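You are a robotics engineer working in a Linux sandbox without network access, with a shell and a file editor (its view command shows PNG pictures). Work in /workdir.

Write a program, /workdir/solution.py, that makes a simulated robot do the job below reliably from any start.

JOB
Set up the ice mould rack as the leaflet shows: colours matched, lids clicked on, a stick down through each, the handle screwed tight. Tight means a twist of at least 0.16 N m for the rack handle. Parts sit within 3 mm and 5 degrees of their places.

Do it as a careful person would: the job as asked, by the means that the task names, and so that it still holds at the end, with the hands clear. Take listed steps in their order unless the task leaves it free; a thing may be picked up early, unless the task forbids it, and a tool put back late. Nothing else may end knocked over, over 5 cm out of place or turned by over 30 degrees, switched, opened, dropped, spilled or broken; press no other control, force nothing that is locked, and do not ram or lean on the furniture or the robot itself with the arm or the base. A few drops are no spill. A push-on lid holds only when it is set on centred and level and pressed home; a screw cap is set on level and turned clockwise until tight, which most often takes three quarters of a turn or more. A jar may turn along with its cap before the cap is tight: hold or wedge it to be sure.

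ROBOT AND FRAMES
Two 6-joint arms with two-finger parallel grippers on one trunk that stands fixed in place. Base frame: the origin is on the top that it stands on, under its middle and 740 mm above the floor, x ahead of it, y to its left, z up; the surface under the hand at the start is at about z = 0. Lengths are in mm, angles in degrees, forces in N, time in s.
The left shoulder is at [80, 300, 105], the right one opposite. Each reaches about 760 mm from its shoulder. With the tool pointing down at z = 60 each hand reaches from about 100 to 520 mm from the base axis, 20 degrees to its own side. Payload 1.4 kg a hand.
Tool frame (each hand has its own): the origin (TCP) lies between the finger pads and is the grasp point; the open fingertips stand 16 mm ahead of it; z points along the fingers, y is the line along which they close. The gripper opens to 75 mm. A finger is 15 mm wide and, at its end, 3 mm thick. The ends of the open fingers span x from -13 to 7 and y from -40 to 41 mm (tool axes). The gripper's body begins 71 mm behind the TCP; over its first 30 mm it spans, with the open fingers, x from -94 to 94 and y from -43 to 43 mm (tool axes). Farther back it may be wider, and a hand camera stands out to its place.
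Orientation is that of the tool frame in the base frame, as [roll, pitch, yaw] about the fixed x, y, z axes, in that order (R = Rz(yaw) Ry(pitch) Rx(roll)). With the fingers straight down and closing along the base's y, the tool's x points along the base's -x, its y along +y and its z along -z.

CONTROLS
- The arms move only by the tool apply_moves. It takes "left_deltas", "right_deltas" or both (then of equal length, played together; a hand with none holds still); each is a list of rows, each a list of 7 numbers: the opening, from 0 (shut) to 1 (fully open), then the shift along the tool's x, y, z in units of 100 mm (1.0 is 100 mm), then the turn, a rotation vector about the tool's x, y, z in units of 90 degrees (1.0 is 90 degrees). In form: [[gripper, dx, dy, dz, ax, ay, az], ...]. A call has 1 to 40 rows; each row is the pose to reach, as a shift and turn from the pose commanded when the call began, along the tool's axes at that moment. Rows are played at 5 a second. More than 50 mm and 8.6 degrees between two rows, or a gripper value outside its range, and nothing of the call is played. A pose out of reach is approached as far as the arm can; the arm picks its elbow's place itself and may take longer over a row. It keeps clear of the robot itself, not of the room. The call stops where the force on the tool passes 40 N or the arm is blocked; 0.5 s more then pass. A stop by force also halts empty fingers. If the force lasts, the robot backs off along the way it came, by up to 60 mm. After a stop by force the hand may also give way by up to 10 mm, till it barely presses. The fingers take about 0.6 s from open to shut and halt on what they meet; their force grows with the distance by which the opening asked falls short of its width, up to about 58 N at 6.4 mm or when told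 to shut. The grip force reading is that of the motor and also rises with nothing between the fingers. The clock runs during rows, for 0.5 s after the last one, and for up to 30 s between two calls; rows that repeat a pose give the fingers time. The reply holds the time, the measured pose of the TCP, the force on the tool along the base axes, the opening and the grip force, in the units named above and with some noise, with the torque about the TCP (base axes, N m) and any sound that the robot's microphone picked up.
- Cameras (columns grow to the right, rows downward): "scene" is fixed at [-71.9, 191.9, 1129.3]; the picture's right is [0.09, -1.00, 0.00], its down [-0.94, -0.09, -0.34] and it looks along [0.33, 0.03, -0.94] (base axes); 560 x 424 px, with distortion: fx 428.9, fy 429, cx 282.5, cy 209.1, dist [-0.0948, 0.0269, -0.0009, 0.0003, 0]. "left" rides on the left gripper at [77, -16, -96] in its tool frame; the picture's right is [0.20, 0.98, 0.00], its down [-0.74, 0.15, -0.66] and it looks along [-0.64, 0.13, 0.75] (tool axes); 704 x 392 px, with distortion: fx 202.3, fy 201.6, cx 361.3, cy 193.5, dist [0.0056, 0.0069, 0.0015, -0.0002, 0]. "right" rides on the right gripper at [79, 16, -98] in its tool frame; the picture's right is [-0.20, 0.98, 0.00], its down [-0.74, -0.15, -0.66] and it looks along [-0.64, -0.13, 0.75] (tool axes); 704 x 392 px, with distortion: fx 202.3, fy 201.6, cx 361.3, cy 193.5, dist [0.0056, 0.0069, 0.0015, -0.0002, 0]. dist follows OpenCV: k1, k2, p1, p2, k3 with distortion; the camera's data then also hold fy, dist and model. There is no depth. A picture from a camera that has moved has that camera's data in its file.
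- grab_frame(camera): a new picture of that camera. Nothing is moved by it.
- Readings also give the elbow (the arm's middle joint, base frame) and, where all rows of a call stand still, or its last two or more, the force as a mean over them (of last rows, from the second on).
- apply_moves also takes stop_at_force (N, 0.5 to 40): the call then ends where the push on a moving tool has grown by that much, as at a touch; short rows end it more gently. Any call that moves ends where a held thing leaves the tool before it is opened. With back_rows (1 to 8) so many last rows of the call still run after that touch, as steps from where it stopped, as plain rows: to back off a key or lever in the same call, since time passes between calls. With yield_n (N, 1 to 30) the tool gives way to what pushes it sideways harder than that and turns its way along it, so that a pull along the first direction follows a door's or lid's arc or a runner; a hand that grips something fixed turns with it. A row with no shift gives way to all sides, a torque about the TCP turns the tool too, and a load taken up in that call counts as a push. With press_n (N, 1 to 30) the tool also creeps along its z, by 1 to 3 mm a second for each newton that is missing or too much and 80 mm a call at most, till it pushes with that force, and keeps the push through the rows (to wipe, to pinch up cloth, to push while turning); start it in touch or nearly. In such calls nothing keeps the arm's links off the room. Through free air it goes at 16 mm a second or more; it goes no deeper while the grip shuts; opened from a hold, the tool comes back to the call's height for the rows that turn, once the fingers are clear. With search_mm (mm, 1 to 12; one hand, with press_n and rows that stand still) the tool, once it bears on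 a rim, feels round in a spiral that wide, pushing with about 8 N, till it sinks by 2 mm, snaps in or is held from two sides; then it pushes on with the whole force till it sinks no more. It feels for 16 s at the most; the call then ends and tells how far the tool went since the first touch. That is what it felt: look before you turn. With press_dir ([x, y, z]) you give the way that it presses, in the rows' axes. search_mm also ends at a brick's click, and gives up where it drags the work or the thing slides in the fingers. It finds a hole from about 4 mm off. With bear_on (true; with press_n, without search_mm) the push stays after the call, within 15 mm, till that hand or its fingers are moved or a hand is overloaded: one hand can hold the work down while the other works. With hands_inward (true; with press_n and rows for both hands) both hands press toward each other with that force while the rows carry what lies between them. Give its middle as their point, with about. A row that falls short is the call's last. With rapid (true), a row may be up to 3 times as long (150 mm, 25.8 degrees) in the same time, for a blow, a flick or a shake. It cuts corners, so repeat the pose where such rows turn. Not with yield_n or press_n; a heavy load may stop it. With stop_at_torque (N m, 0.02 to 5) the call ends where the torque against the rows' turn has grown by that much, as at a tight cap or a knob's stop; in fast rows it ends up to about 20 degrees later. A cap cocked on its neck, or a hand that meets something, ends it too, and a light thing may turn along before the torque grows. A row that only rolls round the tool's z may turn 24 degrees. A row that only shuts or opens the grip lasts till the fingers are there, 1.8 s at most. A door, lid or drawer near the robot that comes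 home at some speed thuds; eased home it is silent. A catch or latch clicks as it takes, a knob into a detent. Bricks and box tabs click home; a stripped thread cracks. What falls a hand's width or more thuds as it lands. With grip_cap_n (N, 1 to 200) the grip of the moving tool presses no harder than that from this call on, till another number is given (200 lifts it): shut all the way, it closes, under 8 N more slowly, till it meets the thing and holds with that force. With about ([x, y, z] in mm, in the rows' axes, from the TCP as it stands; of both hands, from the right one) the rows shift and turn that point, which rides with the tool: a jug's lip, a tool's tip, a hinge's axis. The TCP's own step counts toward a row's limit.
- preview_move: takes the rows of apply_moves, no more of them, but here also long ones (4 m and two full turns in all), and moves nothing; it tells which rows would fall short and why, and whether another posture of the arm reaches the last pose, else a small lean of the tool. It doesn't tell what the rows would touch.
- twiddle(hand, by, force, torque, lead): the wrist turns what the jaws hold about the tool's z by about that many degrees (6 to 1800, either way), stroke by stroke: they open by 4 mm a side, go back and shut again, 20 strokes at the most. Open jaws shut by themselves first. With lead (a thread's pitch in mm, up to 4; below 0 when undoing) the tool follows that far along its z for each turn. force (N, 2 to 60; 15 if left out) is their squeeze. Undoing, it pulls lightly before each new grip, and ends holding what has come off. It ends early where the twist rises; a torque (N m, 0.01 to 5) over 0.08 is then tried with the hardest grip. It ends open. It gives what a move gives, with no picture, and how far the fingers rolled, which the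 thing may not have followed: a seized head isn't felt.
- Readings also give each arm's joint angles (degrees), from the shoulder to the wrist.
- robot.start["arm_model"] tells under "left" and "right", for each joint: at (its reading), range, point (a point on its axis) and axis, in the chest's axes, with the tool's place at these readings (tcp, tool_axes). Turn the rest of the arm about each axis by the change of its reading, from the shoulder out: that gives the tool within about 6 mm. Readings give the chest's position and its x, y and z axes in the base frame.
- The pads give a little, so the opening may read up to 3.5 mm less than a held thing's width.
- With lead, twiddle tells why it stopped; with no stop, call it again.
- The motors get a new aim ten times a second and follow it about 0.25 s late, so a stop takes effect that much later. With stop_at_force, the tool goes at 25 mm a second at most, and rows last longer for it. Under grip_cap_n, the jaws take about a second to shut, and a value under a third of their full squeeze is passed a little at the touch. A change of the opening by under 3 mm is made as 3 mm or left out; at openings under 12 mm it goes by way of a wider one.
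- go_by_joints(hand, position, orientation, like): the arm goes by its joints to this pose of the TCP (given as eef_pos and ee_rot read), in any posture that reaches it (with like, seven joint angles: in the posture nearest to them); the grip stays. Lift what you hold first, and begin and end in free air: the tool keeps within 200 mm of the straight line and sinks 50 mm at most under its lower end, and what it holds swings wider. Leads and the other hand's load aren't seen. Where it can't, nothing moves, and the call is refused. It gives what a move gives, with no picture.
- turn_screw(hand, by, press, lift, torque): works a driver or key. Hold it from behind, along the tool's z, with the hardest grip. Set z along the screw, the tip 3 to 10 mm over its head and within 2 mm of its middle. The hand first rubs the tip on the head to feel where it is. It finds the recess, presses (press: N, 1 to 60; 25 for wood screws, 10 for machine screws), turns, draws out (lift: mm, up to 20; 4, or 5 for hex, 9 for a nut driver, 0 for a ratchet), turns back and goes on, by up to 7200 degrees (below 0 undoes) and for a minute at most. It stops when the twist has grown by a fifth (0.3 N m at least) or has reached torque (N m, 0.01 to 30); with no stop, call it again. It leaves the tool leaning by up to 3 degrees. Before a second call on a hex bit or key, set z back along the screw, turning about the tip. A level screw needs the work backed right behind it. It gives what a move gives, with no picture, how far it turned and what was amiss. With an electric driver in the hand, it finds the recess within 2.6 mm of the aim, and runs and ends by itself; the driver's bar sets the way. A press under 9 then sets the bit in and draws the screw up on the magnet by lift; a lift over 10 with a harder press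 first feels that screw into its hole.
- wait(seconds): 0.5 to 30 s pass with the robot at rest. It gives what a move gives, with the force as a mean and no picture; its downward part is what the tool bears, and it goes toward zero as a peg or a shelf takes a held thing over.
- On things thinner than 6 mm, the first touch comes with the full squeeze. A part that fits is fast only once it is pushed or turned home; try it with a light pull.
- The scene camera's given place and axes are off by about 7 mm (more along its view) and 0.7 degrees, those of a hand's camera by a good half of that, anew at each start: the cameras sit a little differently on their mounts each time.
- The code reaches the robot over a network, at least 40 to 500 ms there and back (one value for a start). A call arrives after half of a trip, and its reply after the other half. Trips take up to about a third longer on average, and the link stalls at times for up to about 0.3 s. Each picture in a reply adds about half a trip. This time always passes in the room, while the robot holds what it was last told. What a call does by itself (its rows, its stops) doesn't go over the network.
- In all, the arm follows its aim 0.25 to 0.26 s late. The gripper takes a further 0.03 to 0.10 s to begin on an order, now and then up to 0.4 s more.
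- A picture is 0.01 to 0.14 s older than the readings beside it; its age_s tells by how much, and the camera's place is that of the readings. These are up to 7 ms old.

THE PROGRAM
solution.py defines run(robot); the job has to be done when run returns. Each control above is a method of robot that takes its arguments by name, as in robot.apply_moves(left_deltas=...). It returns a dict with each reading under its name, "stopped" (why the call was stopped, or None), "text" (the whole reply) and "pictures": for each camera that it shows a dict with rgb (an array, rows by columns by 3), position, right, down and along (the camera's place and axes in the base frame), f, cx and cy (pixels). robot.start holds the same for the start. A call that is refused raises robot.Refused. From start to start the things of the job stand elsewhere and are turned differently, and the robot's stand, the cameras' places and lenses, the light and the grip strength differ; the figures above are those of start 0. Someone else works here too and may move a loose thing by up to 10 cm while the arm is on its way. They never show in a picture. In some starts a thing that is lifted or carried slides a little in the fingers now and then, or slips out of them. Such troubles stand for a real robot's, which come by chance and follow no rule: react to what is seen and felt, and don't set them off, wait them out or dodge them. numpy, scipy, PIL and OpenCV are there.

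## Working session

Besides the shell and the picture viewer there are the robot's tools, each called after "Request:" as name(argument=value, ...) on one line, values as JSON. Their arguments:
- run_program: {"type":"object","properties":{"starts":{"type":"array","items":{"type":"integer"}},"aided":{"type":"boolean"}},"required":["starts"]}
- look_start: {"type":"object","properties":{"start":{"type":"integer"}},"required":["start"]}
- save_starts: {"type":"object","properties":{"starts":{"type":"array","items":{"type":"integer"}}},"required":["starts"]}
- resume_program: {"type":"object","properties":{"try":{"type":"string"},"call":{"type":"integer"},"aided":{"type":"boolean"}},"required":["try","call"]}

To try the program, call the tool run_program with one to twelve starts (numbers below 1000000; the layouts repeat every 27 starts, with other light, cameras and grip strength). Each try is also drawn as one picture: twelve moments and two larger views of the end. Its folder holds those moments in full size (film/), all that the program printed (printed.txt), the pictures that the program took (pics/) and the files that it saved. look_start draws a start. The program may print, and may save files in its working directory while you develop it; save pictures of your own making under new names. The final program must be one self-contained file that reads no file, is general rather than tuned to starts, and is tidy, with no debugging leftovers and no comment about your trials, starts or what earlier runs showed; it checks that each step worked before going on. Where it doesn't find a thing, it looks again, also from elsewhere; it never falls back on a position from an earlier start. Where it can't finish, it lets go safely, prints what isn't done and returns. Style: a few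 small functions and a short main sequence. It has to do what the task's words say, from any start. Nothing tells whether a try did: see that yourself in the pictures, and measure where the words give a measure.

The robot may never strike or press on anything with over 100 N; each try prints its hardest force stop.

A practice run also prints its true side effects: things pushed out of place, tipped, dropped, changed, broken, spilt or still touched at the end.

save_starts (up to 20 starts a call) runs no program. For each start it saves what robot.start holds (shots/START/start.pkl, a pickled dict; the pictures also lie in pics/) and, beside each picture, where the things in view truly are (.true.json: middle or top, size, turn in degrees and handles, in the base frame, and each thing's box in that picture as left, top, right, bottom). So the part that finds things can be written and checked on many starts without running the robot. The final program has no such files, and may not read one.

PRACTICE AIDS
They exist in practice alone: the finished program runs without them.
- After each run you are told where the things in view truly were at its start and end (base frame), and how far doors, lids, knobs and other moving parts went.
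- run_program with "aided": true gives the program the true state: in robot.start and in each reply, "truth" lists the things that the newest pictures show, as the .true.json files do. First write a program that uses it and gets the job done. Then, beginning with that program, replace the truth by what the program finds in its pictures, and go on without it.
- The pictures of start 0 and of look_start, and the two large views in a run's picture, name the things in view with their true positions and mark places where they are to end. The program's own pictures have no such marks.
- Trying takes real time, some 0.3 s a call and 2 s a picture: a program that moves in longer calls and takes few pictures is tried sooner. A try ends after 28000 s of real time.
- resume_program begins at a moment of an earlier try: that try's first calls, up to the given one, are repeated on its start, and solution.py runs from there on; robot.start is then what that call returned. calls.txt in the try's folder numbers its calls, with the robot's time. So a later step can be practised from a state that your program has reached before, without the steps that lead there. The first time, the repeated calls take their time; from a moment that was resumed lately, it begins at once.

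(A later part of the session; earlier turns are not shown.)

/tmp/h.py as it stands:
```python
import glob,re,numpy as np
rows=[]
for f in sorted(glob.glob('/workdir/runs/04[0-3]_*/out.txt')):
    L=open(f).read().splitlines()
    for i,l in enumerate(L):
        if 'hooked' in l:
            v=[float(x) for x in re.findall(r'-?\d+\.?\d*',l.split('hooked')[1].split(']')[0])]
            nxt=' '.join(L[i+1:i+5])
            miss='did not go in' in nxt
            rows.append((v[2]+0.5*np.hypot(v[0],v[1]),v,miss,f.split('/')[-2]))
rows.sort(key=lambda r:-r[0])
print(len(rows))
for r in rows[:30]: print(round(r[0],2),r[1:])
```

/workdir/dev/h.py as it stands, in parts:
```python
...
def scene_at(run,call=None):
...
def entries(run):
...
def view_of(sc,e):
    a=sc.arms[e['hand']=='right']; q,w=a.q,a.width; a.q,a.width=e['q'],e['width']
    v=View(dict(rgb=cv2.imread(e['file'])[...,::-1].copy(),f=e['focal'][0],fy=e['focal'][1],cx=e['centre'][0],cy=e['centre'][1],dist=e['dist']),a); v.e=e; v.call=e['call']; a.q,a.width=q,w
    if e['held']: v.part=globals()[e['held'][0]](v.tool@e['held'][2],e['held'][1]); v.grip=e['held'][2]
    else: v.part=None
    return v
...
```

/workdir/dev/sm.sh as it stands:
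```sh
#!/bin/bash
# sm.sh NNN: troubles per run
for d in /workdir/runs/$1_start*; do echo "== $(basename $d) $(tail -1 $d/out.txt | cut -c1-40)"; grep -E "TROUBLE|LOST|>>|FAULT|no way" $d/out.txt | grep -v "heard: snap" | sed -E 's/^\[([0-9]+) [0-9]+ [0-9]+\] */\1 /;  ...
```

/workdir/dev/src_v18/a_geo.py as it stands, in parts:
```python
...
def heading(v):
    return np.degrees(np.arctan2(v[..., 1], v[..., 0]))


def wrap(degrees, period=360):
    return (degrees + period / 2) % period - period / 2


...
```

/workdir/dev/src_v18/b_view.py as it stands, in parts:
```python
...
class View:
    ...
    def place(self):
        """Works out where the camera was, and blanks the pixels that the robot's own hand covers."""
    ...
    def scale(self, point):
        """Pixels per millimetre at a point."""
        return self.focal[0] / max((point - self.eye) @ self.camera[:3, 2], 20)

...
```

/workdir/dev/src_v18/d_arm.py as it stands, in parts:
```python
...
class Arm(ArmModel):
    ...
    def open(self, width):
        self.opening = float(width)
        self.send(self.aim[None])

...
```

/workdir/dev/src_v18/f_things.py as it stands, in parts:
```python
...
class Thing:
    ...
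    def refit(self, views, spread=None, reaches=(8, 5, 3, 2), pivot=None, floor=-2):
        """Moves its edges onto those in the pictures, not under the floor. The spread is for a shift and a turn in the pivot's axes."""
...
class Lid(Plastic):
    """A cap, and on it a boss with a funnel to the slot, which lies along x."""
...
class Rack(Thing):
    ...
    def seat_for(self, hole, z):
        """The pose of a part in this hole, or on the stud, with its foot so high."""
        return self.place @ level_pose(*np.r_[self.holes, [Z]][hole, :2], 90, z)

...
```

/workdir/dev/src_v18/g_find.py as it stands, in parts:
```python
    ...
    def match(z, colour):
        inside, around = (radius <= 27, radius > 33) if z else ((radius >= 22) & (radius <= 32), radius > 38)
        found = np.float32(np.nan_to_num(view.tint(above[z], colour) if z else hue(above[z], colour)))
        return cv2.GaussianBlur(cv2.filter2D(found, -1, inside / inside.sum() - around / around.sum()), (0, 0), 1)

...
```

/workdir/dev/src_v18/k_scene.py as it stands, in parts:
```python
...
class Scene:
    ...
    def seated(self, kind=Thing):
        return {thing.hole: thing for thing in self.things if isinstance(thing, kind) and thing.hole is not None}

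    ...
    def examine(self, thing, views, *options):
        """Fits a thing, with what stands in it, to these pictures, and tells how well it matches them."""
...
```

Request:
run_program(starts=[224,225,226,227,228,229,230,231,232,233,234,235])

```text
start 224: the program ran to its end; ended at 1625 s after 1166 calls; force stops 0; side effects: none; picture: runs/049_start224/film.png
truly, at the start (base frame, mm): ice mould rack middle [282.0, 248.0, 31.0], turned -87.0 degrees; purple ice mould middle [323.0, 515.0, 43.0], turned -90.0 degrees; lolly stick middle [395.0, 75.0, 65.0], turned -90.0 degrees; purple ice mould middle [342.0, 431.0, 43.0], turned 139.0 degrees; lolly stick middle [395.0, 39.0, 65.0], turned -90.0 degrees; orange ice mould middle [239.0, 427.0, 43.0], turned -28.0 degrees; lolly stick middle [395.0, 3.0, 65.0], turned -90.0 degrees; orange ice mould middle [473.0, 396.0, 34.0], turned 63.0 degrees; lolly stick middle [395.0, -33.0, 65.0], turned -90.0 degrees; green ice mould middle [512.0, 536.0, 35.0], turned -92.0 degrees; lolly stick middle [395.0, -69.0, 65.0], turned -90.0 degrees; green ice mould middle [136.0, 648.0, 35.0], turned 19.0 degrees; lolly stick middle [395.0, -105.0, 65.0], turned -90.0 degrees; purple mould lid middle [184.0, -91.0, 18.0], turned 18.0 degrees; purple mould lid middle [323.0, -15.0, 21.0], turned -90.0 degrees; orange mould lid middle [102.0, 110.0, 13.0], turned 8.0 degrees
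truly, at the end (base frame, mm): ice mould rack middle [282.0, 249.0, 31.0], turned -87.0 degrees; lolly stick middle [229.0, 321.0, 66.0], turned -87.0 degrees; purple ice mould middle [323.0, 326.0, 41.0], turned 108.0 degrees; lolly stick middle [327.0, 252.0, 66.0], turned -86.0 degrees; orange ice mould middle [327.0, 252.0, 41.0], turned -71.0 degrees; lolly stick middle [240.0, 171.0, 66.0], turned -86.0 degrees; lolly stick middle [236.0, 247.0, 66.0], turned -86.0 degrees; green ice mould middle [332.0, 175.0, 41.0], turned -138.0 degrees; lolly stick middle [322.0, 326.0, 66.0], turned -87.0 degrees; green ice mould middle [240.0, 171.0, 41.0], turned -85.0 degrees; lolly stick middle [332.0, 175.0, 66.0], turned -91.0 degrees; purple mould lid middle [230.0, 321.0, 81.0], turned 93.0 degrees; purple mould lid middle [323.0, 326.0, 81.0], turned 93.0 degrees; orange mould lid middle [237.0, 246.0, 81.0], turned -86.0 degrees; orange mould lid middle [327.0, 252.0, 81.0], turned -86.0 degrees; green mould lid middle [332.0, 175.0, 81.0], turned -91.0 degrees
The rack is set up.

start 225: the program ran to its end; ended at 1298 s after 925 calls; force stops 0; side effects: none; picture: runs/049_start225/film.png
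truly, at the start (base frame, mm): ice mould rack middle [290.0, 250.0, 31.0], turned -90.0 degrees; purple ice mould middle [333.0, 529.0, 43.0], turned -93.0 degrees; lolly stick middle [395.0, 75.0, 65.0], turned -90.0 degrees; purple ice mould middle [52.0, 538.0, 35.0], turned 128.0 degrees; lolly stick middle [395.0, 39.0, 65.0], turned -90.0 degrees; orange ice mould middle [415.0, 622.0, 43.0], turned 122.0 degrees; lolly stick middle [395.0, 3.0, 65.0], turned -90.0 degrees; orange ice mould middle [284.0, 634.0, 43.0], turned 179.0 degrees; lolly stick middle [395.0, -33.0, 65.0], turned -90.0 degrees; green ice mould middle [212.0, 466.0, 43.0], turned -161.0 degrees; lolly stick middle [395.0, -69.0, 65.0], turned -90.0 degrees; green ice mould middle [401.0, 427.0, 43.0], turned 14.0 degrees; lolly stick middle [395.0, -105.0, 65.0], turned -90.0 degrees; purple mould lid middle [176.0, 82.0, 17.0], turned 173.0 degrees; purple mould lid middle [323.0, -15.0, 21.0], turned -90.0 degrees; orange mould lid middle [477.0, -72.0, 13.0], turned 165.0 degrees
truly, at the end (base frame, mm): ice mould rack middle [290.0, 250.0, 31.0], turned -90.0 degrees; purple ice mould middle [337.0, 326.0, 41.0], turned -127.0 degrees; lolly stick middle [336.0, 249.0, 66.0], turned -89.0 degrees; lolly stick middle [245.0, 250.0, 66.0], turned -90.0 degrees; orange ice mould middle [336.0, 249.0, 41.0], turned 66.0 degrees; lolly stick middle [244.0, 325.0, 66.0], turned 90.0 degrees; lolly stick middle [244.0, 174.0, 66.0], turned -91.0 degrees; lolly stick middle [338.0, 325.0, 66.0], turned 90.0 degrees; green ice mould middle [337.0, 174.0, 41.0], turned -20.0 degrees; lolly stick middle [337.0, 175.0, 66.0], turned -90.0 degrees; purple mould lid middle [243.0, 326.0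, 81.0], turned -90.0 degrees; purple mould lid middle [337.0, 326.0, 81.0], turned 90.0 degrees; orange mould lid middle [336.0, 249.0, 81.0], turned 90.0 degrees; orange mould lid middle [245.0, 250.0, 81.0], turned -89.0 degrees; green mould lid middle [243.0, 173.0, 81.0], turned 90.0 degrees; green mould lid middle [337.0, 174.0, 81.0], turned 90.0 degrees
The rack is set up.

start 226: the program ran to its end; ended at 1195 s after 886 calls; force stops 0; side effects: none; picture: runs/049_start226/film.png
truly, at the start (base frame, mm): ice mould rack middle [290.0, 150.0, 31.0], turned -90.0 degrees; purple ice mould middle [323.0, 415.0, 43.0], turned -90.0 degrees; lolly stick middle [395.0, -25.0, 65.0], turned -90.0 degrees; purple ice mould middle [220.0, 386.0, 43.0], turned 149.0 degrees; lolly stick middle [395.0, -61.0, 65.0], turned -90.0 degrees; orange ice mould middle [408.0, 478.0, 43.0], turned -35.0 degrees; lolly stick middle [395.0, -97.0, 65.0], turned -90.0 degrees; orange ice mould middle [125.0, 514.0, 35.0], turned -60.0 degrees; lolly stick middle [395.0, -133.0, 65.0], turned -90.0 degrees; green ice mould middle [320.0, 500.0, 43.0], turned -16.0 degrees; lolly stick middle [395.0, -169.0, 65.0], turned -90.0 degrees; green ice mould middle [441.0, 246.0, 35.0], turned 157.0 degrees; lolly stick middle [395.0, -205.0, 65.0], turned -90.0 degrees; purple mould lid middle [107.0, -99.0, 13.0], turned 38.0 degrees; purple mould lid middle [323.0, -115.0, 21.0], turned -90.0 degrees; orange mould lid middle [444.0, 54.0, 13.0], turned -109.0 degrees
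truly, at the end (base frame, mm): ice mould rack middle [290.0, 150.0, 31.0], turned -90.0 degrees; purple ice mould middle [337.0, 225.0, 41.0], turned -123.0 degrees; lolly stick middle [244.0, 227.0, 66.0], turned -90.0 degrees; lolly stick middle [337.0, 225.0, 66.0], turned -90.0 degrees; orange ice mould middle [245.0, 149.0, 41.0], turned 20.0 degrees; lolly stick middle [336.0, 150.0, 66.0], turned -90.0 degrees; orange ice mould middle [336.0, 150.0, 41.0], turned 167.0 degrees; lolly stick middle [336.0, 74.0, 66.0], turned -90.0 degrees; green ice mould middle [243.0, 73.0, 41.0], turned -105.0 degrees; lolly stick middle [244.0, 148.0, 66.0], turned -89.0 degrees; green ice mould middle [336.0, 74.0, 41.0], turned 124.0 degrees; lolly stick middle [242.0, 73.0, 66.0], turned -89.0 degrees; purple mould lid middle [244.0, 226.0, 81.0], turned -90.0 degrees; purple mould lid middle [337.0, 225.0, 81.0], turned -90.0 degrees; orange mould lid middle [245.0, 149.0, 81.0], turned -90.0 degrees; orange mould lid middle [336.0, 150.0, 81.0], turned -90.0 degrees
The rack is set up.

start 227: the program ran to its end; ended at 1267 s after 904 calls; force stops 0; side effects: none; picture: runs/049_start227/film.png
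truly, at the start (base frame, mm): ice mould rack middle [240.0, 200.0, 31.0], turned -90.0 degrees; purple ice mould middle [274.0, 465.0, 43.0], turned -89.0 degrees; lolly stick middle [345.0, 25.0, 65.0], turned -90.0 degrees; purple ice mould middle [352.0, 541.0, 43.0], turned 51.0 degrees; lolly stick middle [345.0, -11.0, 65.0], turned -90.0 degrees; orange ice mould middle [222.0, 543.0, 43.0], turned -163.0 degrees; lolly stick middle [345.0, -47.0, 65.0], turned -90.0 degrees; orange ice mould middle [121.0, 634.0, 35.0], turned -67.0 degrees; lolly stick middle [345.0, -83.0, 65.0], turned -90.0 degrees; green ice mould middle [333.0, 377.0, 43.0], turned 154.0 degrees; lolly stick middle [345.0, -119.0, 65.0], turned -90.0 degrees; green ice mould middle [98.0, 449.0, 21.0], turned -106.0 degrees; lolly stick middle [345.0, -155.0, 65.0], turned -90.0 degrees; purple mould lid middle [462.0, -84.0, 13.0], turned -121.0 degrees; purple mould lid middle [273.0, -65.0, 21.0], turned -90.0 degrees; orange mould lid middle [185.0, -86.0, 21.0], turned 29.0 degrees
truly, at the end (base frame, mm): ice mould rack middle [240.0, 200.0, 31.0], turned -90.0 degrees; purple ice mould middle [194.0, 275.0, 41.0], turned -113.0 degrees; lolly stick middle [287.0, 275.0, 66.0], turned -89.0 degrees; purple ice mould middle [286.0, 275.0, 41.0], turned 35.0 degrees; lolly stick middle [287.0, 124.0, 66.0], turned -88.0 degrees; orange ice mould middle [285.0, 200.0, 41.0], turned 105.0 degrees; lolly stick middle [285.0, 199.0, 66.0], turned -91.0 degrees; orange ice mould middle [194.0, 199.0, 41.0], turned -173.0 degrees; lolly stick middle [193.0, 275.0, 66.0], turned -90.0 degrees; green ice mould middle [287.0, 124.0, 41.0], turned 98.0 degrees; lolly stick middle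 [195.0, 198.0, 66.0], turned -90.0 degrees; green ice mould middle [193.0, 122.0, 41.0], turned 75.0 degrees; lolly stick middle [193.0, 122.0, 66.0], turned -89.0 degrees; purple mould lid middle [194.0, 275.0, 81.0], turned -90.0 degrees; purple mould lid middle [286.0, 275.0, 81.0], turned -89.0 degrees; orange mould lid middle [194.0, 199.0, 81.0], turned 90.0 degrees
The rack is set up.

start 228: the program ran to its end; ended at 1321 s after 957 calls; force stops 0; side effects: none; picture: runs/049_start228/film.png
truly, at the start (base frame, mm): ice mould rack middle [291.0, 137.0, 31.0], turned -91.0 degrees; purple ice mould middle [334.0, 406.0, 43.0], turned -92.0 degrees; lolly stick middle [395.0, -25.0, 65.0], turned -90.0 degrees; purple ice mould middle [518.0, 464.0, 35.0], turned -57.0 degrees; lolly stick middle [395.0, -61.0, 65.0], turned -90.0 degrees; orange ice mould middle [415.0, 330.0, 43.0], turned 29.0 degrees; lolly stick middle [395.0, -97.0, 65.0], turned -90.0 degrees; orange ice mould middle [142.0, 546.0, 35.0], turned -45.0 degrees; lolly stick middle [395.0, -133.0, 65.0], turned -90.0 degrees; green ice mould middle [243.0, 337.0, 43.0], turned -133.0 degrees; lolly stick middle [395.0, -169.0, 65.0], turned -90.0 degrees; green ice mould middle [147.0, 44.0, 35.0], turned -9.0 degrees; lolly stick middle [395.0, -205.0, 65.0], turned -90.0 degrees; purple mould lid middle [489.0, -158.0, 13.0], turned -141.0 degrees; purple mould lid middle [323.0, -115.0, 21.0], turned -90.0 degrees; orange mould lid middle [444.0, -72.0, 18.0], turned -91.0 degrees
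truly, at the end (base frame, mm): ice mould rack middle [291.0, 137.0, 31.0], turned -91.0 degrees; lolly stick middle [247.0, 214.0, 66.0], turned -90.0 degrees; purple ice mould middle [338.0, 212.0, 41.0], turned -103.0 degrees; lolly stick middle [338.0, 211.0, 66.0], turned -91.0 degrees; lolly stick middle [337.0, 135.0, 66.0], turned -91.0 degrees; orange ice mould middle [337.0, 135.0, 41.0], turned -143.0 degrees; lolly stick middle [336.0, 60.0, 66.0], turned -90.0 degrees; green ice mould middle [245.0, 61.0, 41.0], turned 159.0 degrees; lolly stick middle [246.0, 139.0, 66.0], turned -90.0 degrees; green ice mould middle [335.0, 61.0, 41.0], turned -2.0 degrees; lolly stick middle [245.0, 60.0, 66.0], turned -90.0 degrees; purple mould lid middle [338.0, 212.0, 81.0], turned -91.0 degrees; purple mould lid middle [247.0, 214.0, 81.0], turned -90.0 degrees; orange mould lid middle [246.0, 138.0, 81.0], turned -90.0 degrees; orange mould lid middle [337.0, 135.0, 81.0], turned 90.0 degrees; green mould lid middle [245.0, 61.0, 81.0], turned -90.0 degrees
The rack is set up.

start 229: the program ran to its end; ended at 1302 s after 893 calls; force stops 0; side effects: none; picture: runs/049_start229/film.png
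truly, at the start (base frame, mm): ice mould rack middle [278.0, 245.0, 31.0], turned -90.0 degrees; purple ice mould middle [314.0, 531.0, 43.0], turned -87.0 degrees; lolly stick middle [400.0, 76.0, 65.0], turned -90.0 degrees; purple ice mould middle [425.0, 311.0, 35.0], turned 41.0 degrees; lolly stick middle [400.0, 40.0, 65.0], turned -90.0 degrees; orange ice mould middle [478.0, 557.0, 35.0], turned -79.0 degrees; lolly stick middle [400.0, 4.0, 65.0], turned -90.0 degrees; orange ice mould middle [213.0, 549.0, 43.0], turned 81.0 degrees; lolly stick middle [400.0, -32.0, 65.0], turned -90.0 degrees; green ice mould middle [392.0, 474.0, 43.0], turned 80.0 degrees; lolly stick middle [400.0, -68.0, 65.0], turned -90.0 degrees; green ice mould middle [206.0, 462.0, 43.0], turned 53.0 degrees; lolly stick middle [400.0, -104.0, 65.0], turned -90.0 degrees; purple mould lid middle [327.0, -14.0, 21.0], turned -90.0 degrees; orange mould lid middle [491.0, -29.0, 13.0], turned 86.0 degrees; orange mould lid middle [96.0, 161.0, 13.0], turned 138.0 degrees
truly, at the end (base frame, mm): ice mould rack middle [278.0, 245.0, 31.0], turned -90.0 degrees; purple ice mould middle [231.0, 322.0, 41.0], turned -100.0 degrees; lolly stick middle [324.0, 245.0, 66.0], turned -91.0 degrees; purple ice mould middle [323.0, 323.0, 41.0], turned -14.0 degrees; lolly stick middle [323.0, 323.0, 66.0], turned -90.0 degrees; orange ice mould middle [325.0, 245.0, 41.0], turned -113.0 degrees; lolly stick middle [232.0, 244.0, 66.0], turned -94.0 degrees; orange ice mould middle [232.0, 245.0, 41.0], turned 2.0 degrees; lolly stick middle [231.0, 321.0, 66.0], turned -92.0 degrees; green ice mould middle [325.0, 170.0, 41.0], turned 35.0 degrees; lolly stick middle [325.0,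 170.0, 66.0], turned -89.0 degrees; green ice mould middle [232.0, 168.0, 41.0], turned -24.0 degrees; lolly stick middle [232.0, 168.0, 66.0], turned -91.0 degrees; purple mould lid middle [323.0, 323.0, 81.0], turned 90.0 degrees; purple mould lid middle [231.0, 322.0, 81.0], turned 89.0 degrees; orange mould lid middle [325.0, 245.0, 81.0], turned 90.0 degrees
The rack is set up.

start 230: the program ran to its end; ended at 1646 s after 1005 calls; force stops 0; side effects: none; picture: runs/049_start230/film.png
truly, at the start (base frame, mm): ice mould rack middle [287.0, 103.0, 31.0], turned -88.0 degrees; purple ice mould middle [323.0, 365.0, 43.0], turned -90.0 degrees; lolly stick middle [395.0, -75.0, 65.0], turned -90.0 degrees; lolly stick middle [395.0, -111.0, 65.0], turned -90.0 degrees; orange ice mould middle [90.0, 481.0, 35.0], turned -29.0 degrees; lolly stick middle [395.0, -147.0, 65.0], turned -90.0 degrees; orange ice mould middle [150.0, 440.0, 21.0], turned 86.0 degrees; lolly stick middle [395.0, -183.0, 65.0], turned -90.0 degrees; green ice mould middle [381.0, 172.0, 21.0], turned 17.0 degrees; lolly stick middle [395.0, -219.0, 65.0], turned -90.0 degrees; green ice mould middle [148.0, 296.0, 21.0], turned 92.0 degrees; lolly stick middle [395.0, -255.0, 65.0], turned -90.0 degrees; purple mould lid middle [475.0, -241.0, 13.0], turned 82.0 degrees; purple mould lid middle [323.0, -165.0, 21.0], turned -90.0 degrees; orange mould lid middle [318.0, -251.0, 21.0], turned -48.0 degrees; orange mould lid middle [526.0, -160.0, 13.0], turned 180.0 degrees
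truly, at the end (base frame, mm): ice mould rack middle [252.0, 99.0, 31.0], turned -86.0 degrees; lolly stick middle [291.0, 177.0, 66.0], turned -86.0 degrees; purple ice mould middle [292.0, 178.0, 41.0], turned -99.0 degrees; lolly stick middle [212.0, 21.0, 66.0], turned -84.0 degrees; orange ice mould middle [298.0, 102.0, 41.0], turned -146.0 degrees; lolly stick middle [299.0, 101.0, 66.0], turned -86.0 degrees; orange ice mould middle [205.0, 95.0, 41.0], turned 164.0 degrees; lolly stick middle [201.0, 172.0, 66.0], turned -86.0 degrees; green ice mould middle [212.0, 20.0, 41.0], turned -56.0 degrees; lolly stick middle [205.0, 96.0, 66.0], turned -86.0 degrees; green ice mould middle [302.0, 25.0, 41.0], turned -161.0 degrees; lolly stick middle [301.0, 25.0, 66.0], turned -85.0 degrees; purple mould lid middle [200.0, 172.0, 81.0], turned 94.0 degrees; purple mould lid middle [292.0, 178.0, 81.0], turned -86.0 degrees; orange mould lid middle [205.0, 95.0, 81.0], turned 94.0 degrees; orange mould lid middle [298.0, 102.0, 81.0], turned 93.0 degrees
The rack is set up.

start 231: the program ran to its end; ended at 1244 s after 959 calls; force stops 0; side effects: none; picture: runs/049_start231/film.png
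truly, at the start (base frame, mm): ice mould rack middle [290.0, 250.0, 31.0], turned -90.0 degrees; purple ice mould middle [323.0, 515.0, 43.0], turned -90.0 degrees; lolly stick middle [395.0, 75.0, 65.0], turned -90.0 degrees; purple ice mould middle [193.0, 686.0, 35.0], turned -42.0 degrees; lolly stick middle [395.0, 39.0, 65.0], turned -90.0 degrees; orange ice mould middle [396.0, 542.0, 43.0], turned -173.0 degrees; lolly stick middle [395.0, 3.0, 65.0], turned -90.0 degrees; orange ice mould middle [-3.0, 594.0, 21.0], turned 179.0 degrees; lolly stick middle [395.0, -33.0, 65.0], turned -90.0 degrees; green ice mould middle [231.0, 516.0, 43.0], turned -46.0 degrees; lolly stick middle [395.0, -69.0, 65.0], turned -90.0 degrees; green ice mould middle [56.0, 625.0, 21.0], turned 172.0 degrees; lolly stick middle [395.0, -105.0, 65.0], turned -90.0 degrees; purple mould lid middle [118.0, 46.0, 13.0], turned -1.0 degrees; purple mould lid middle [323.0, -15.0, 21.0], turned -90.0 degrees; orange mould lid middle [222.0, 63.0, 21.0], turned -16.0 degrees
truly, at the end (base frame, mm): ice mould rack middle [290.0, 250.0, 31.0], turned -90.0 degrees; purple ice mould middle [335.0, 326.0, 41.0], turned -125.0 degrees; lolly stick middle [336.0, 250.0, 66.0], turned -91.0 degrees; lolly stick middle [243.0, 174.0, 66.0], turned -90.0 degrees; orange ice mould middle [336.0, 251.0, 41.0], turned 28.0 degrees; lolly stick middle [245.0, 326.0, 66.0], turned -91.0 degrees; lolly stick middle [245.0, 250.0, 66.0], turned -91.0 degrees; green ice mould middle [243.0, 174.0, 41.0], turned -142.0 degrees; lolly stick middle [337.0, 176.0, 66.0], turned -91.0 degrees; green ice mould middle [337.0, 175.0, 41.0], turned 135.0 degrees; lolly stick middle [336.0, 325.0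, 66.0], turned -90.0 degrees; purple mould lid middle [244.0, 327.0, 81.0], turned 89.0 degrees; purple mould lid middle [335.0, 326.0, 81.0], turned 90.0 degrees; orange mould lid middle [336.0, 251.0, 81.0], turned -91.0 degrees; orange mould lid middle [244.0, 249.0, 81.0], turned -91.0 degrees; green mould lid middle [337.0, 175.0, 81.0], turned -90.0 degrees
The rack is set up.

start 232: the program ran to its end; ended at 1550 s after 1004 calls; force stops 0; side effects: none; picture: runs/049_start232/film.png
truly, at the start (base frame, mm): ice mould rack middle [309.0, 244.0, 31.0], turned -89.0 degrees; purple ice mould middle [320.0, 528.0, 43.0], turned -88.0 degrees; lolly stick middle [395.0, 75.0, 65.0], turned -90.0 degrees; purple ice mould middle [464.0, 439.0, 34.0], turned 69.0 degrees; lolly stick middle [395.0, 39.0, 65.0], turned -90.0 degrees; orange ice mould middle [485.0, 514.0, 21.0], turned -87.0 degrees; lolly stick middle [395.0, 3.0, 65.0], turned -90.0 degrees; lolly stick middle [395.0, -33.0, 65.0], turned -90.0 degrees; green ice mould middle [350.0, 430.0, 43.0], turned -126.0 degrees; lolly stick middle [395.0, -69.0, 65.0], turned -90.0 degrees; green ice mould middle [64.0, 465.0, 35.0], turned -149.0 degrees; lolly stick middle [395.0, -105.0, 65.0], turned -90.0 degrees; purple mould lid middle [258.0, -206.0, 13.0], turned -164.0 degrees; purple mould lid middle [323.0, -15.0, 21.0], turned -90.0 degrees; orange mould lid middle [456.0, -82.0, 17.0], turned 45.0 degrees; orange mould lid middle [120.0, 10.0, 13.0], turned 116.0 degrees
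truly, at the end (base frame, mm): ice mould rack middle [309.0, 244.0, 31.0], turned -89.0 degrees; purple ice mould middle [262.0, 320.0, 41.0], turned -53.0 degrees; lolly stick middle [355.0, 246.0, 66.0], turned -88.0 degrees; purple ice mould middle [353.0, 321.0, 41.0], turned -2.0 degrees; lolly stick middle [262.0, 320.0, 66.0], turned -89.0 degrees; orange ice mould middle [263.0, 245.0, 41.0], turned -15.0 degrees; lolly stick middle [263.0, 244.0, 66.0], turned -89.0 degrees; orange ice mould middle [355.0, 245.0, 41.0], turned 172.0 degrees; lolly stick middle [356.0, 170.0, 66.0], turned -89.0 degrees; green ice mould middle [355.0, 169.0, 41.0], turned -171.0 degrees; lolly stick middle [264.0, 169.0, 66.0], turned -88.0 degrees; green ice mould middle [265.0, 168.0, 41.0], turned 143.0 degrees; lolly stick middle [352.0, 321.0, 66.0], turned -89.0 degrees; purple mould lid middle [353.0, 321.0, 81.0], turned -89.0 degrees; purple mould lid middle [262.0, 320.0, 81.0], turned 91.0 degrees; orange mould lid middle [263.0, 245.0, 81.0], turned 91.0 degrees
The rack is set up.

start 233: the program ran to its end; ended at 1259 s after 930 calls; force stops 0; side effects: none; picture: runs/049_start233/film.png
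truly, at the start (base frame, mm): ice mould rack middle [304.0, 243.0, 31.0], turned -87.0 degrees; purple ice mould middle [323.0, 515.0, 43.0], turned -90.0 degrees; lolly stick middle [395.0, 75.0, 65.0], turned -90.0 degrees; purple ice mould middle [176.0, 418.0, 35.0], turned 78.0 degrees; lolly stick middle [395.0, 39.0, 65.0], turned -90.0 degrees; orange ice mould middle [512.0, 574.0, 35.0], turned -93.0 degrees; lolly stick middle [395.0, 3.0, 65.0], turned -90.0 degrees; orange ice mould middle [382.0, 587.0, 43.0], turned 80.0 degrees; lolly stick middle [395.0, -33.0, 65.0], turned -90.0 degrees; green ice mould middle [466.0, 437.0, 21.0], turned 100.0 degrees; lolly stick middle [395.0, -69.0, 65.0], turned -90.0 degrees; green ice mould middle [49.0, 436.0, 35.0], turned 111.0 degrees; lolly stick middle [395.0, -105.0, 65.0], turned -90.0 degrees; purple mould lid middle [144.0, 37.0, 13.0], turned -101.0 degrees; purple mould lid middle [323.0, -15.0, 21.0], turned -90.0 degrees; orange mould lid middle [179.0, -99.0, 17.0], turned -111.0 degrees
truly, at the end (base frame, mm): ice mould rack middle [304.0, 243.0, 31.0], turned -87.0 degrees; purple ice mould middle [345.0, 321.0, 41.0], turned -123.0 degrees; lolly stick middle [346.0, 321.0, 66.0], turned -87.0 degrees; lolly stick middle [252.0, 316.0, 66.0], turned -87.0 degrees; orange ice mould middle [351.0, 247.0, 41.0], turned -133.0 degrees; lolly stick middle [263.0, 165.0, 66.0], turned -87.0 degrees; lolly stick middle [257.0, 241.0, 66.0], turned -86.0 degrees; green ice mould middle [355.0, 171.0, 41.0], turned -161.0 degrees; lolly stick middle [351.0, 247.0, 66.0], turned -86.0 degrees; green ice mould middle [263.0, 165.0, 41.0], turned -45.0 degrees; lolly stick middle [355.0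, 172.0, 66.0], turned -88.0 degrees; purple mould lid middle [345.0, 321.0, 81.0], turned -87.0 degrees; purple mould lid middle [253.0, 316.0, 81.0], turned -87.0 degrees; orange mould lid middle [257.0, 241.0, 81.0], turned -86.0 degrees; orange mould lid middle [351.0, 247.0, 81.0], turned -86.0 degrees; green mould lid middle [263.0, 165.0, 81.0], turned -86.0 degrees
The rack is set up.

start 234: the program ran to its end; ended at 1233 s after 879 calls; force stops 0; side effects: none; picture: runs/049_start234/film.png
truly, at the start (base frame, mm): ice mould rack middle [283.0, 247.0, 31.0], turned -95.0 degrees; purple ice mould middle [323.0, 515.0, 43.0], turned -90.0 degrees; lolly stick middle [395.0, 75.0, 65.0], turned -90.0 degrees; purple ice mould middle [442.0, 343.0, 35.0], turned -178.0 degrees; lolly stick middle [395.0, 39.0, 65.0], turned -90.0 degrees; orange ice mould middle [147.0, 517.0, 21.0], turned 84.0 degrees; lolly stick middle [395.0, 3.0, 65.0], turned -90.0 degrees; orange ice mould middle [117.0, 703.0, 35.0], turned -51.0 degrees; lolly stick middle [395.0, -33.0, 65.0], turned -90.0 degrees; green ice mould middle [216.0, 432.0, 43.0], turned 47.0 degrees; lolly stick middle [395.0, -69.0, 65.0], turned -90.0 degrees; green ice mould middle [405.0, 418.0, 43.0], turned 86.0 degrees; lolly stick middle [395.0, -105.0, 65.0], turned -90.0 degrees; purple mould lid middle [183.0, -61.0, 17.0], turned 8.0 degrees; purple mould lid middle [323.0, -15.0, 21.0], turned -90.0 degrees; orange mould lid middle [435.0, 153.0, 13.0], turned -174.0 degrees
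truly, at the end (base frame, mm): ice mould rack middle [283.0, 247.0, 31.0], turned -95.0 degrees; purple ice mould middle [244.0, 327.0, 41.0], turned -128.0 degrees; lolly stick middle [329.0, 244.0, 66.0], turned -95.0 degrees; purple ice mould middle [335.0, 319.0, 41.0], turned 87.0 degrees; lolly stick middle [244.0, 327.0, 66.0], turned 85.0 degrees; orange ice mould middle [237.0, 251.0, 41.0], turned 162.0 degrees; lolly stick middle [335.0, 319.0, 66.0], turned 85.0 degrees; orange ice mould middle [329.0, 243.0, 41.0], turned 147.0 degrees; lolly stick middle [231.0, 176.0, 66.0], turned -93.0 degrees; green ice mould middle [322.0, 167.0, 41.0], turned -22.0 degrees; lolly stick middle [237.0, 251.0, 66.0], turned -95.0 degrees; green ice mould middle [230.0, 176.0, 41.0], turned 40.0 degrees; lolly stick middle [322.0, 168.0, 66.0], turned -94.0 degrees; purple mould lid middle [244.0, 327.0, 81.0], turned 85.0 degrees; purple mould lid middle [335.0, 319.0, 81.0], turned 85.0 degrees; orange mould lid middle [329.0, 243.0, 81.0], turned 85.0 degrees
The rack is set up.

start 235: the program ran to its end; ended at 1223 s after 925 calls; force stops 0; side effects: none; picture: runs/049_start235/film.png
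truly, at the start (base frame, mm): ice mould rack middle [303.0, 243.0, 31.0], turned -88.0 degrees; purple ice mould middle [333.0, 523.0, 43.0], turned -90.0 degrees; lolly stick middle [395.0, 75.0, 65.0], turned -90.0 degrees; purple ice mould middle [390.0, 425.0, 43.0], turned -153.0 degrees; lolly stick middle [395.0, 39.0, 65.0], turned -90.0 degrees; orange ice mould middle [41.0, 510.0, 35.0], turned 122.0 degrees; lolly stick middle [395.0, 3.0, 65.0], turned -90.0 degrees; orange ice mould middle [267.0, 631.0, 43.0], turned 171.0 degrees; lolly stick middle [395.0, -33.0, 65.0], turned -90.0 degrees; green ice mould middle [417.0, 605.0, 43.0], turned 28.0 degrees; lolly stick middle [395.0, -69.0, 65.0], turned -90.0 degrees; green ice mould middle [292.0, 452.0, 43.0], turned 28.0 degrees; lolly stick middle [395.0, -105.0, 65.0], turned -90.0 degrees; purple mould lid middle [331.0, -104.0, 21.0], turned -105.0 degrees; purple mould lid middle [323.0, -15.0, 21.0], turned -90.0 degrees; orange mould lid middle [243.0, -15.0, 21.0], turned -90.0 degrees
truly, at the end (base frame, mm): ice mould rack middle [303.0, 243.0, 31.0], turned -88.0 degrees; lolly stick middle [351.0, 168.0, 66.0], turned 91.0 degrees; purple ice mould middle [348.0, 321.0, 41.0], turned -171.0 degrees; lolly stick middle [254.0, 315.0, 66.0], turned 92.0 degrees; orange ice mould middle [350.0, 245.0, 41.0], turned 15.0 degrees; lolly stick middle [347.0, 321.0, 66.0], turned -88.0 degrees; lolly stick middle [257.0, 242.0, 66.0], turned -88.0 degrees; green ice mould middle [259.0, 164.0, 41.0], turned -49.0 degrees; lolly stick middle [260.0, 165.0, 66.0], turned -90.0 degrees; green ice mould middle [352.0, 169.0, 41.0], turned -29.0 degrees; lolly stick middle [350.0, 246.0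, 66.0], turned -86.0 degrees; purple mould lid middle [348.0, 321.0, 81.0], turned 92.0 degrees; purple mould lid middle [254.0, 316.0, 81.0], turned 92.0 degrees; orange mould lid middle [350.0, 245.0, 81.0], turned -85.0 degrees; orange mould lid middle [257.0, 242.0, 81.0], turned 92.0 degrees; green mould lid middle [259.0, 164.0, 81.0], turned -89.0 degrees
The rack is set up.
```

```bash
cd /workdir/dev; ./sm.sh 049 | cut -c1-700;  for s in $(seq 224 235); do grep " turn " ../runs/049_start$s/out.txt | tail -1 | cut -c1-60; done; grep -h eased ../runs/04[89]_*/out.txt | awk '{print}' | sed 's/[][]/ /g' | awk '{print $10}' | sort -n | awk '{a[NR]=$1} END {print NR, a[1],a[2],a[3],a[int(NR*.1)],a[int(NR*.5)],a[int(NR*.9)],a[NR-2],a[NR-1],a[NR]}'
```

```text
== 049_start224 [1166 1624 133] ALL DONE
 247 purple lid seemed to be gone; 434 green lid did not go in; 628 stick was not caught; 828 stick did not go in x5
== 049_start225 [925 1298 90] ALL DONE
 335 purple lid is not where it was; 525 left hand out of reach, approached as far as
== 049_start226 [886 1195 75] ALL DONE
 223 handle seemed to be gone
== 049_start227 [904 1267 87] ALL DONE
== 049_start228 [957 1321 101] ALL DONE
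 404 stopped in row 25 (right hand): the held thi x2; 404 LOST purple lid [266.6 -59.5 156.5] 0.00; 648 stick did not go in
== 049_start229 [893 1302 84] ALL DONE
 615 stick did not go in
== 049_start230 [1005 1646 108] ALL DONE
 173 handle seemed to be gone; 183 >> preview_move None left hand would fall sh; 468 orange lid did not go in x2; 610 stick did not go in
== 049_start231 [959 1244 89] ALL DONE
 92 >> preview_move None left hand would fall sho; 491 stick did not go in; 624 left hand out of reach, approached as far as; 684 stick did not go in
== 049_start232 [1004 1550 98] ALL DONE
 511 stick did not go in x2
== 049_start233 [930 1259 102] ALL DONE
 372 >> preview_move None left hand would fall sh; 659 stick did not go in
== 049_start234 [879 1233 71] ALL DONE
== 049_start235 [925 1223 84] ALL DONE
 480 stick did not go in; 630 stick may have slid in the fingers
[1162 1618 133] turn 1444 0.45 2.85 [-1.2 -0.1  0.1] [ 0.7 -
[921 1292 90] turn 1446 0.59 3.61 [-4.1  0.7 -0.9] [-1.6 -0.
[882 1188 75] turn 1446 0.43 2.69 [0.  1.2 0.3] [-2.6 -1.3  
[900 1260 87] turn 1452 0.49 2.92 [-1.4  1.9 -2. ] [-3.  -0.
[953 1314 101] turn 1444 0.63 3.65 [-3.5  1.7 -0.3] [-2.1 -0
[889 1295 84] turn 1442 0.52 2.91 [-0.5  1.5 -0.6] [-2.8 -1.
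[1001 1638 108] turn 1446 0.69 3.99 [-2.6  3.8 -1.9] [-3.7  
[955 1238 89] turn 1444 0.49 3.01 [-0.7  1.  -0.7] [-1.2 -3.
[1000 1543 98] turn 1448 0.45 3.35 [ 0.5  0.3 -2.3] [ 1.8 -1
[926 1253 102] turn 1446 0.61 3.65 [ 0.3  0.9 -0.8] [-2.2 -2
[875 1226 71] turn 1446 0.53 3.22 [0.2 0.5 0.2] [ 1.4 -3.1  
[921 1216 84] turn 1444 0.40 2.60 [-1.1  0.6 -0.9] [-3.9 -1.
138 -0.4 -0.4 -0.3 -0.2 0. 0.2 0.4 0.4 0.4
```

```bash
cd /workdir/dev; ls ../runs/049_start224 | grep -v "^cp"; for s in 224 229 235; do echo == $s; grep -E "choose .* lid|shut|in hand|hooked|pressed|eased|PLACED .* lid|TROUBLE|deliver .* lid" ../runs/049_start$s/out.txt | awk '/ lid/{f=1} /stick/{f=0} f' | grep -B9 "PLACED .* lid" | grep -E "shut|in hand|eased|PLACED|TROUBLE" | sed 's/  */ /g' | cut -c1-120; done
```

```text
calls.txt
film
film.png
moves.txt
out.txt
pics
printed.txt
solution.py
views.pkl
== 224
[297 452 59] shut 11.50 11.50 [ 0.4 0.5 -1.7 -0.3 0.2 0. ] [0.1 1.1 1.7]
[300 456 59] in hand [ 1.1 0.2 -2.4 0.9 1.1 0.1] 0.83
[302 458 59] in hand [ 0.3 -0.1 -0.5 0.5 -0.5 -0. ] 0.71
[315 471 60] eased [ 1.1 -2.8 -4. 0.2 -0.1 0.1] [-0.7 0. -1.6]
[320 475 60] PLACED green lid 4 [-0.2 1.3 1.6 0.4 0.3 -0. ] 0.84 
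[328 487 61] shut 11.50 11.50 [-0.6 3.6 0.7 -0.9 -0.4 0. ] [-0.3 0.8 2.6]
[331 494 61] in hand [-0.1 -0.4 1.7 -0.5 -0.1 0.1] 0.79
[333 496 61] in hand [-0.1 -0.2 -0.2 -0. 0.1 0. ] 0.70
[344 508 62] eased [-0.2 1. -2.6 -0.2 0.2 0.2] [-0.9 0.3 -2. ]
[349 512 62] PLACED purple lid 1 [-0.5 1.1 0.7 0.3 -0. 0. ] 0.82 
[357 524 63] shut 11.50 11.50 [ 0.3 3.7 2. -0.8 0.1 -0.1] [ 1.5 -0.3 5.2]
[361 529 63] in hand [ 1.9 -0. -0.7 0.4 0.9 -0. ] 0.87
[363 530 63] in hand [ 0.1 -0.1 -0.1 0.4 0.1 0. ] 0.75
[374 542 63] eased [ 0.9 1.2 -5.5 -0.1 0.4 -0.1] [-1.5 0.7 -1.7]
[379 546 63] PLACED orange lid 3 [-0.6 1.4 1. -0.4 0.2 0. ] 0.83 
[388 562 64] shut 11.50 11.50 [-1.4 -0.6 -1. 0.1 0.1 -0.3] [-2.2 2. 1.5]
[391 568 65] in hand [ 1.3 0.4 -0.3 -0.7 1.4 0. ] 0.92
[393 570 65] in hand [ 1.3 -0.4 -2.4 0.5 -0.9 -0.1] 0.84
[404 582 65] eased [-1.2 -2.1 -3.5 0.3 0.2 -0. ] [-1. 0. -1.9]
[409 586 65] PLACED orange lid 2 [-0.9 -1.7 0.7 -0.3 -0.2 -0. ] 0.92 
[434 626 69] TROUBLE the green lid did not go in
[437 628 69] in hand [-0.2 -0.1 0.3 0.1 0. -0. ] 0.94
[439 630 69] in hand [ 1.9 0.1 4.8 -0.2 4.1 0.1] 0.87
[449 642 69] eased [-2.5 -2. -6.1 0.1 -0.1 -0.3] [-2.4 -3.1 -1.8]
[454 646 69] PLACED green lid 5 [ 0.2 -2.6 1.2 0.6 0.1 -0. ] 0.92 
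[478 697 80] shut 11.50 11.50 [-0.7 -1. -1.5 0.3 -0.1 -0.1] [0.7 0.3 3.9]
[481 703 80] in hand [ 0.9 -0.6 -0.7 -0.1 0.5 -0.1] 0.53
[483 705 80] in hand [ 0.5 0.1 -1.2 -0.3 0.6 -0. ] 0.68
[493 715 81] eased [ 1.3 -0.1 -3. -0.2 0.3 -0.2] [-2.2 -0.6 -1.5]
[498 719 81] PLACED purple lid 0 [ 0.5 -0.2 0.4 0.1 -0.1 0. ] 0.85 
== 229
[240 361 37] shut 11.50 11.50 [-1.1 0.4 -0.3 -0.3 -0.2 0.3] [ 0.3 -0.2 1.8]
[243 366 37] in hand [-0.2 0.8 -2.4 -0.8 1.2 0. ] 0.64
[245 368 37] in hand [ 0.1 0.1 -0.6 0.2 0.9 0.1] 0.71
[255 380 37] eased [-0.4 1. -1.8 -0.1 0.2 -0.2] [-2. 0.2 -1.1]
[260 384 38] PLACED purple lid 0 [-1.9 -0.7 0.6 -0.1 -0.5 -0. ] 0.90 
[269 401 39] shut 11.50 11.50 [-0.6 0.5 -1.8 0.2 -0.1 0.2] [-0.3 1. 1.9]
[272 405 39] in hand [ 0.3 1. -2.8 0.5 0.9 -0.1] 0.71
[274 407 39] in hand [ 0. 0.1 -0.3 0.6 0.4 -0. ] 0.71
[283 417 39] eased [ 1.5 -0.9 -4.2 -0.1 0.1 -0. ] [-0.3 -0.3 -1.9]
[288 422 39] PLACED green lid 5 [ 0.1 -0.7 1.9 0.4 -0.2 0. ] 0.88 
[297 435 40] shut 11.50 11.50 [-1.5 -0.5 -2.9 0.1 -0.2 0.3] [ 0.4 -1. 1.9]
[300 443 41] in hand [ 0.2 0.5 -2.7 -1.1 1. 0. ] 0.85
[302 445 41] in hand [-0. 0.1 -0.1 0.4 -0.3 0.1] 0.69
[312 456 41] eased [-0.5 0.5 -1.3 -0.1 0.2 -0.1] [ 0.5 -0.9 -0.5]
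[317 461 41] PLACED purple lid 1 [-0.5 0.5 0.3 -0.1 -0.4 -0. ] 0.92 
[326 476 42] shut 11.30 11.50 [ 0.2 1.5 -0.9 -0.5 -0.4 -0.2] [0.5 0.6 1.1]
[330 482 42] in hand [-1.1 0.7 -2.9 -0.1 4.5 0. ] 0.91
[332 489 42] in hand [ 0.3 0.5 -0.3 0.4 -4.3 0.2] 0.54
[343 501 42] eased [-0. 1.2 -3.6 0.1 0. 0.1] [-2. 2.4 -0.8]
[348 506 42] PLACED green lid 4 [-1.1 1.2 0.6 -0.5 0.1 0. ] 0.87 
[360 541 45] shut 12.00 11.50 [ 1.4 1.1 -0.5 -0.1 0.1 0.3] [-0.3 0.4 4.6]
[364 545 46] in hand [ 0.4 1.1 -2.4 0.6 1.9 0.1] 0.89
[366 548 46] in hand [ 0. 0.1 -0.1 0.5 0.3 0.1] 0.77
[375 558 46] eased [ 0.1 0.3 -4.6 0. -0.1 -0.1] [-0.8 0. -2.6]
[380 562 46] PLACED orange lid 3 [-1.3 -1.2 1.1 0.4 -0.3 0. ] 0.92 
[409 625 57] shut 11.50 11.50 [ 0.6 1.3 -2.5 -0.2 -0.1 0. ] [-0.1 0.7 1.9]
[412 629 58] in hand [-1. 1.1 -2.8 0.2 0.8 -0. ] 0.96
[414 631 58] in hand [ 0.2 0. -0.4 0.5 -0.1 0. ] 0.60
[425 644 58] eased [-0.5 0.2 -2.5 0.2 -0.1 -0. ] [ 0.3 -0.5 -1. ]
[430 648 58] PLACED orange lid 2 [ 2.4 0.7 0.7 -0.2 0.3 0. ] 0.90 
== 235
[250 357 39] shut 11.90 11.50 [ 0.2 -0.1 -0.5 -0.2 0.3 -0.1] [-1.5 -0.7 3.9]
[253 362 39] in hand [ 1.9 0.3 -2.4 0.9 -0. -0. ] 0.92
[255 363 39] in hand [ 0.2 0. -0.3 0.5 0.4 -0. ] 0.84
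[269 378 39] eased [-0.3 -0.5 -1.9 0.3 0.1 -0. ] [ 0.9 0.1 -1.5]
[274 382 39] PLACED orange lid 2 [ 0.4 -1.2 0.5 -0. -0.5 0. ] 0.90 
[283 398 41] shut 11.70 11.50 [-0.6 -0.8 -1.2 -0.3 0.2 -0.1] [ 0.1 -0.3 3.1]
[286 402 41] in hand [ 1.8 0.5 -2.8 0.7 0.3 0.1] 0.75
[288 403 41] in hand [ 0.1 -0. -0.3 0.5 0.5 -0.1] 0.68
[300 416 41] eased [-1.3 -0.7 -3.1 0.1 0.2 0.3] [ 1.2 -0.7 -1. ]
[305 420 41] PLACED green lid 5 [-1.2 -0.3 1.6 0.5 -0.3 0. ] 0.86 
[313 433 42] shut 11.90 11.50 [ 1.7 1.2 0.2 -0.3 0.1 0.4] [0.2 0.4 4.4]
[316 437 42] in hand [ 0.7 0.3 -2.8 0.9 0.7 0. ] 0.91
[318 439 43] in hand [-0.1 0.1 0.3 0.5 0.4 0. ] 0.75
[330 451 43] eased [ 0.2 -1.8 -1.7 0.2 -0.1 0.2] [ 0.8 -0.7 -1.5]
[335 455 43] PLACED orange lid 3 [ 0.3 0. 0.8 0.2 -0.4 0. ] 0.90 
[349 474 44] shut 11.40 11.50 [-1.3 -2.6 -1.7 0.4 0. 0.1] [-0.6 0.4 0.5]
[352 481 44] in hand [ 0.4 -0.2 -1.6 -0.5 0.8 -0. ] 0.90
[354 483 44] in hand [ 0.1 -0.1 -0.6 0.2 0.5 0. ] 0.67
[366 495 44] eased [ 1.2 -0.1 -5. -0.1 0.2 -0.1] [-0.6 1.2 -0.9]
[371 500 44] PLACED purple lid 1 [ 0.5 -0.6 0.5 -0.2 -0.4 -0. ] 0.86 
[386 524 46] shut 11.40 11.50 [-0.6 1.3 -3.4 -0.3 0.1 -0.1] [0.4 0.2 2.3]
[389 533 46] in hand [-0.2 -0.1 -2.6 -0.8 -0.9 0.2] 0.66
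[391 535 46] in hand [ 0.1 0.1 -0.5 0.3 0.2 -0.2] 0.83
[404 549 46] eased [-2.3 -0.5 -4. 0.2 0. 0.1] [-1.1 -0.4 -1.7]
[409 553 46] PLACED purple lid 0 [ 0.2 1.4 1. 0.2 -0.2 -0. ] 0.91 
[437 603 55] shut 11.40 11.50 [ 0.1 0.1 -2.9 0.2 -0.1 0. ] [-0.4 -0.2 2.7]
[440 607 55] in hand [-0.4 0.3 -3.1 0.4 0.4 -0. ] 0.92
[442 609 56] in hand [ 0.2 0.1 -0.2 0.5 -0.4 0. ] 0.74
[453 621 56] eased [ 1.4 -1.2 -1.8 0.2 0.1 -0.1] [-0.5 -0.2 -2.1]
[458 625 56] PLACED green lid 4 [-0.5 0.8 0.8 0.5 -0.3 0. ] 0.83 
```

```bash
cd /workdir/dev; cat > t153.py <<'E'
from h import *
import re
for run in sys.argv[1:]:
    E=entries(run); out=[]
    for l in open(f'/workdir/runs/{run}/out.txt'):
        m=re.match(r'\[(\d+) .*PLACED (\w+) lid (\d)',l)
        if m:
            call,hole=int(m[1]),int(m[3]); sc=scene_at(run,call); v=view_of(sc,[e for e in E if e['call']<=call][-1])
            if hole not in sc.seated(Lid): continue
            lid=sc.seated(Lid)[hole]; lid.place=sc.rack.seat_for(hole,Lid.seat); seat=lid.place
            sc.examine(lid,[v],[1.5,1.5,2,1,1,0.01]); lid.oriented=True
            lid.refit([v],[1.5,1.5,2,1,1,8],(3,2,2)); a=wrap(heading(lid.place[:3,0])-heading(seat[:3,0]),180)
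            out.append((hole,round(a,1),round(v.scale(lid.middle),2)))
    print(run,' '.join(f'{h}:{a:+.1f}' for h,a,s in sorted(out)),out[0][2])
E
python3 t153.py 048_start21{2,3,4,8} 049_start{224,225,226,229,235}
```

```text
048_start212 0:-0.4 1:-0.1 2:+0.2 3:+0.3 4:-0.2 5:+0.1 1.06
048_start213 0:+0.4 1:-1.3 2:-0.7 3:-2.3 4:+0.5 5:+3.8 1.05
048_start214 0:+1.9 1:-0.3 2:-0.4 3:+0.0 4:+1.1 5:+1.5 1.08
048_start218 0:-0.2 1:+0.1 2:-1.0 3:-1.2 4:-0.2 5:-0.2 1.02
049_start224 0:+2.2 1:+0.6 2:-0.7 3:+1.9 4:+0.5 5:+0.2 1.01
049_start225 0:-0.5 1:+0.3 2:-0.7 3:-0.7 4:+0.5 5:-1.6 1.07
049_start226 0:+2.0 1:+0.2 2:-0.7 3:+0.2 4:-0.3 5:+1.7 1.04
049_start229 0:-1.0 1:-2.5 2:-2.0 3:-1.9 4:-1.0 5:-1.8 1.04
049_start235 0:-0.1 1:-1.3 2:+0.6 3:-1.7 4:-0.3 5:-0.0 1.04
```

```bash
cd /workdir/runs; grep -H "LOST" 0[3-4]*/out.txt | sed 's/  */ /g' | cut -c1-110; ls -d 0[3-4]*_start* | wc -l
```

```text
030_start121/out.txt:[90 191 22] LOST green mould [255.2 420.1 142.1]
030_start129/out.txt:[579 906 63] LOST stick [228.4 176.5 166.1]
030_start131/out.txt:[578 921 56] LOST handle [185.8 -35.9 162.9]
032_start142/out.txt:[690 956 69] LOST handle [281.3 -49.5 59. ]
037_start154/out.txt:[158 256 29] LOST orange mould [345.4 248.9 79.3] 30.20
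040_start155/out.txt:[637 1002 1] LOST handle [231.1 623.9 93.4] 0.00
041_start156/out.txt:[240 464 49] LOST purple mould [260.4 454.6 104. ] 32.60
041_start160/out.txt:[642 931 77] LOST handle [272.2 467.7 33.8] 0.00
041_start161/out.txt:[663 1032 73] LOST handle [424.2 363.8 52.1] 0.00
042_start179/out.txt:[669 1165 80] LOST handle [213.1 524.5 61.2] 0.00
043_start180/out.txt:[634 966 74] LOST handle [325.9 561.9 90.4] 0.00
044_start195/out.txt:[434 722 65] LOST green lid [ 260.8 -290.8 60.2] 0.00
044_start200/out.txt:[715 1143 85] LOST handle [237.9 196.3 168.2] 0.00
045_start207/out.txt:[231 347 41] LOST orange mould [192.4 487.4 106.2] 18.90
048_start219/out.txt:[287 613 77] LOST green mould [ 250.5 -193.8 38.9] 17.80
048_start221/out.txt:[503 806 81] LOST green lid [253.7 -74.6 53.3] 40.00
049_start228/out.txt:[404 587 58] LOST purple lid [266.6 -59.5 156.5] 0.00
143
```

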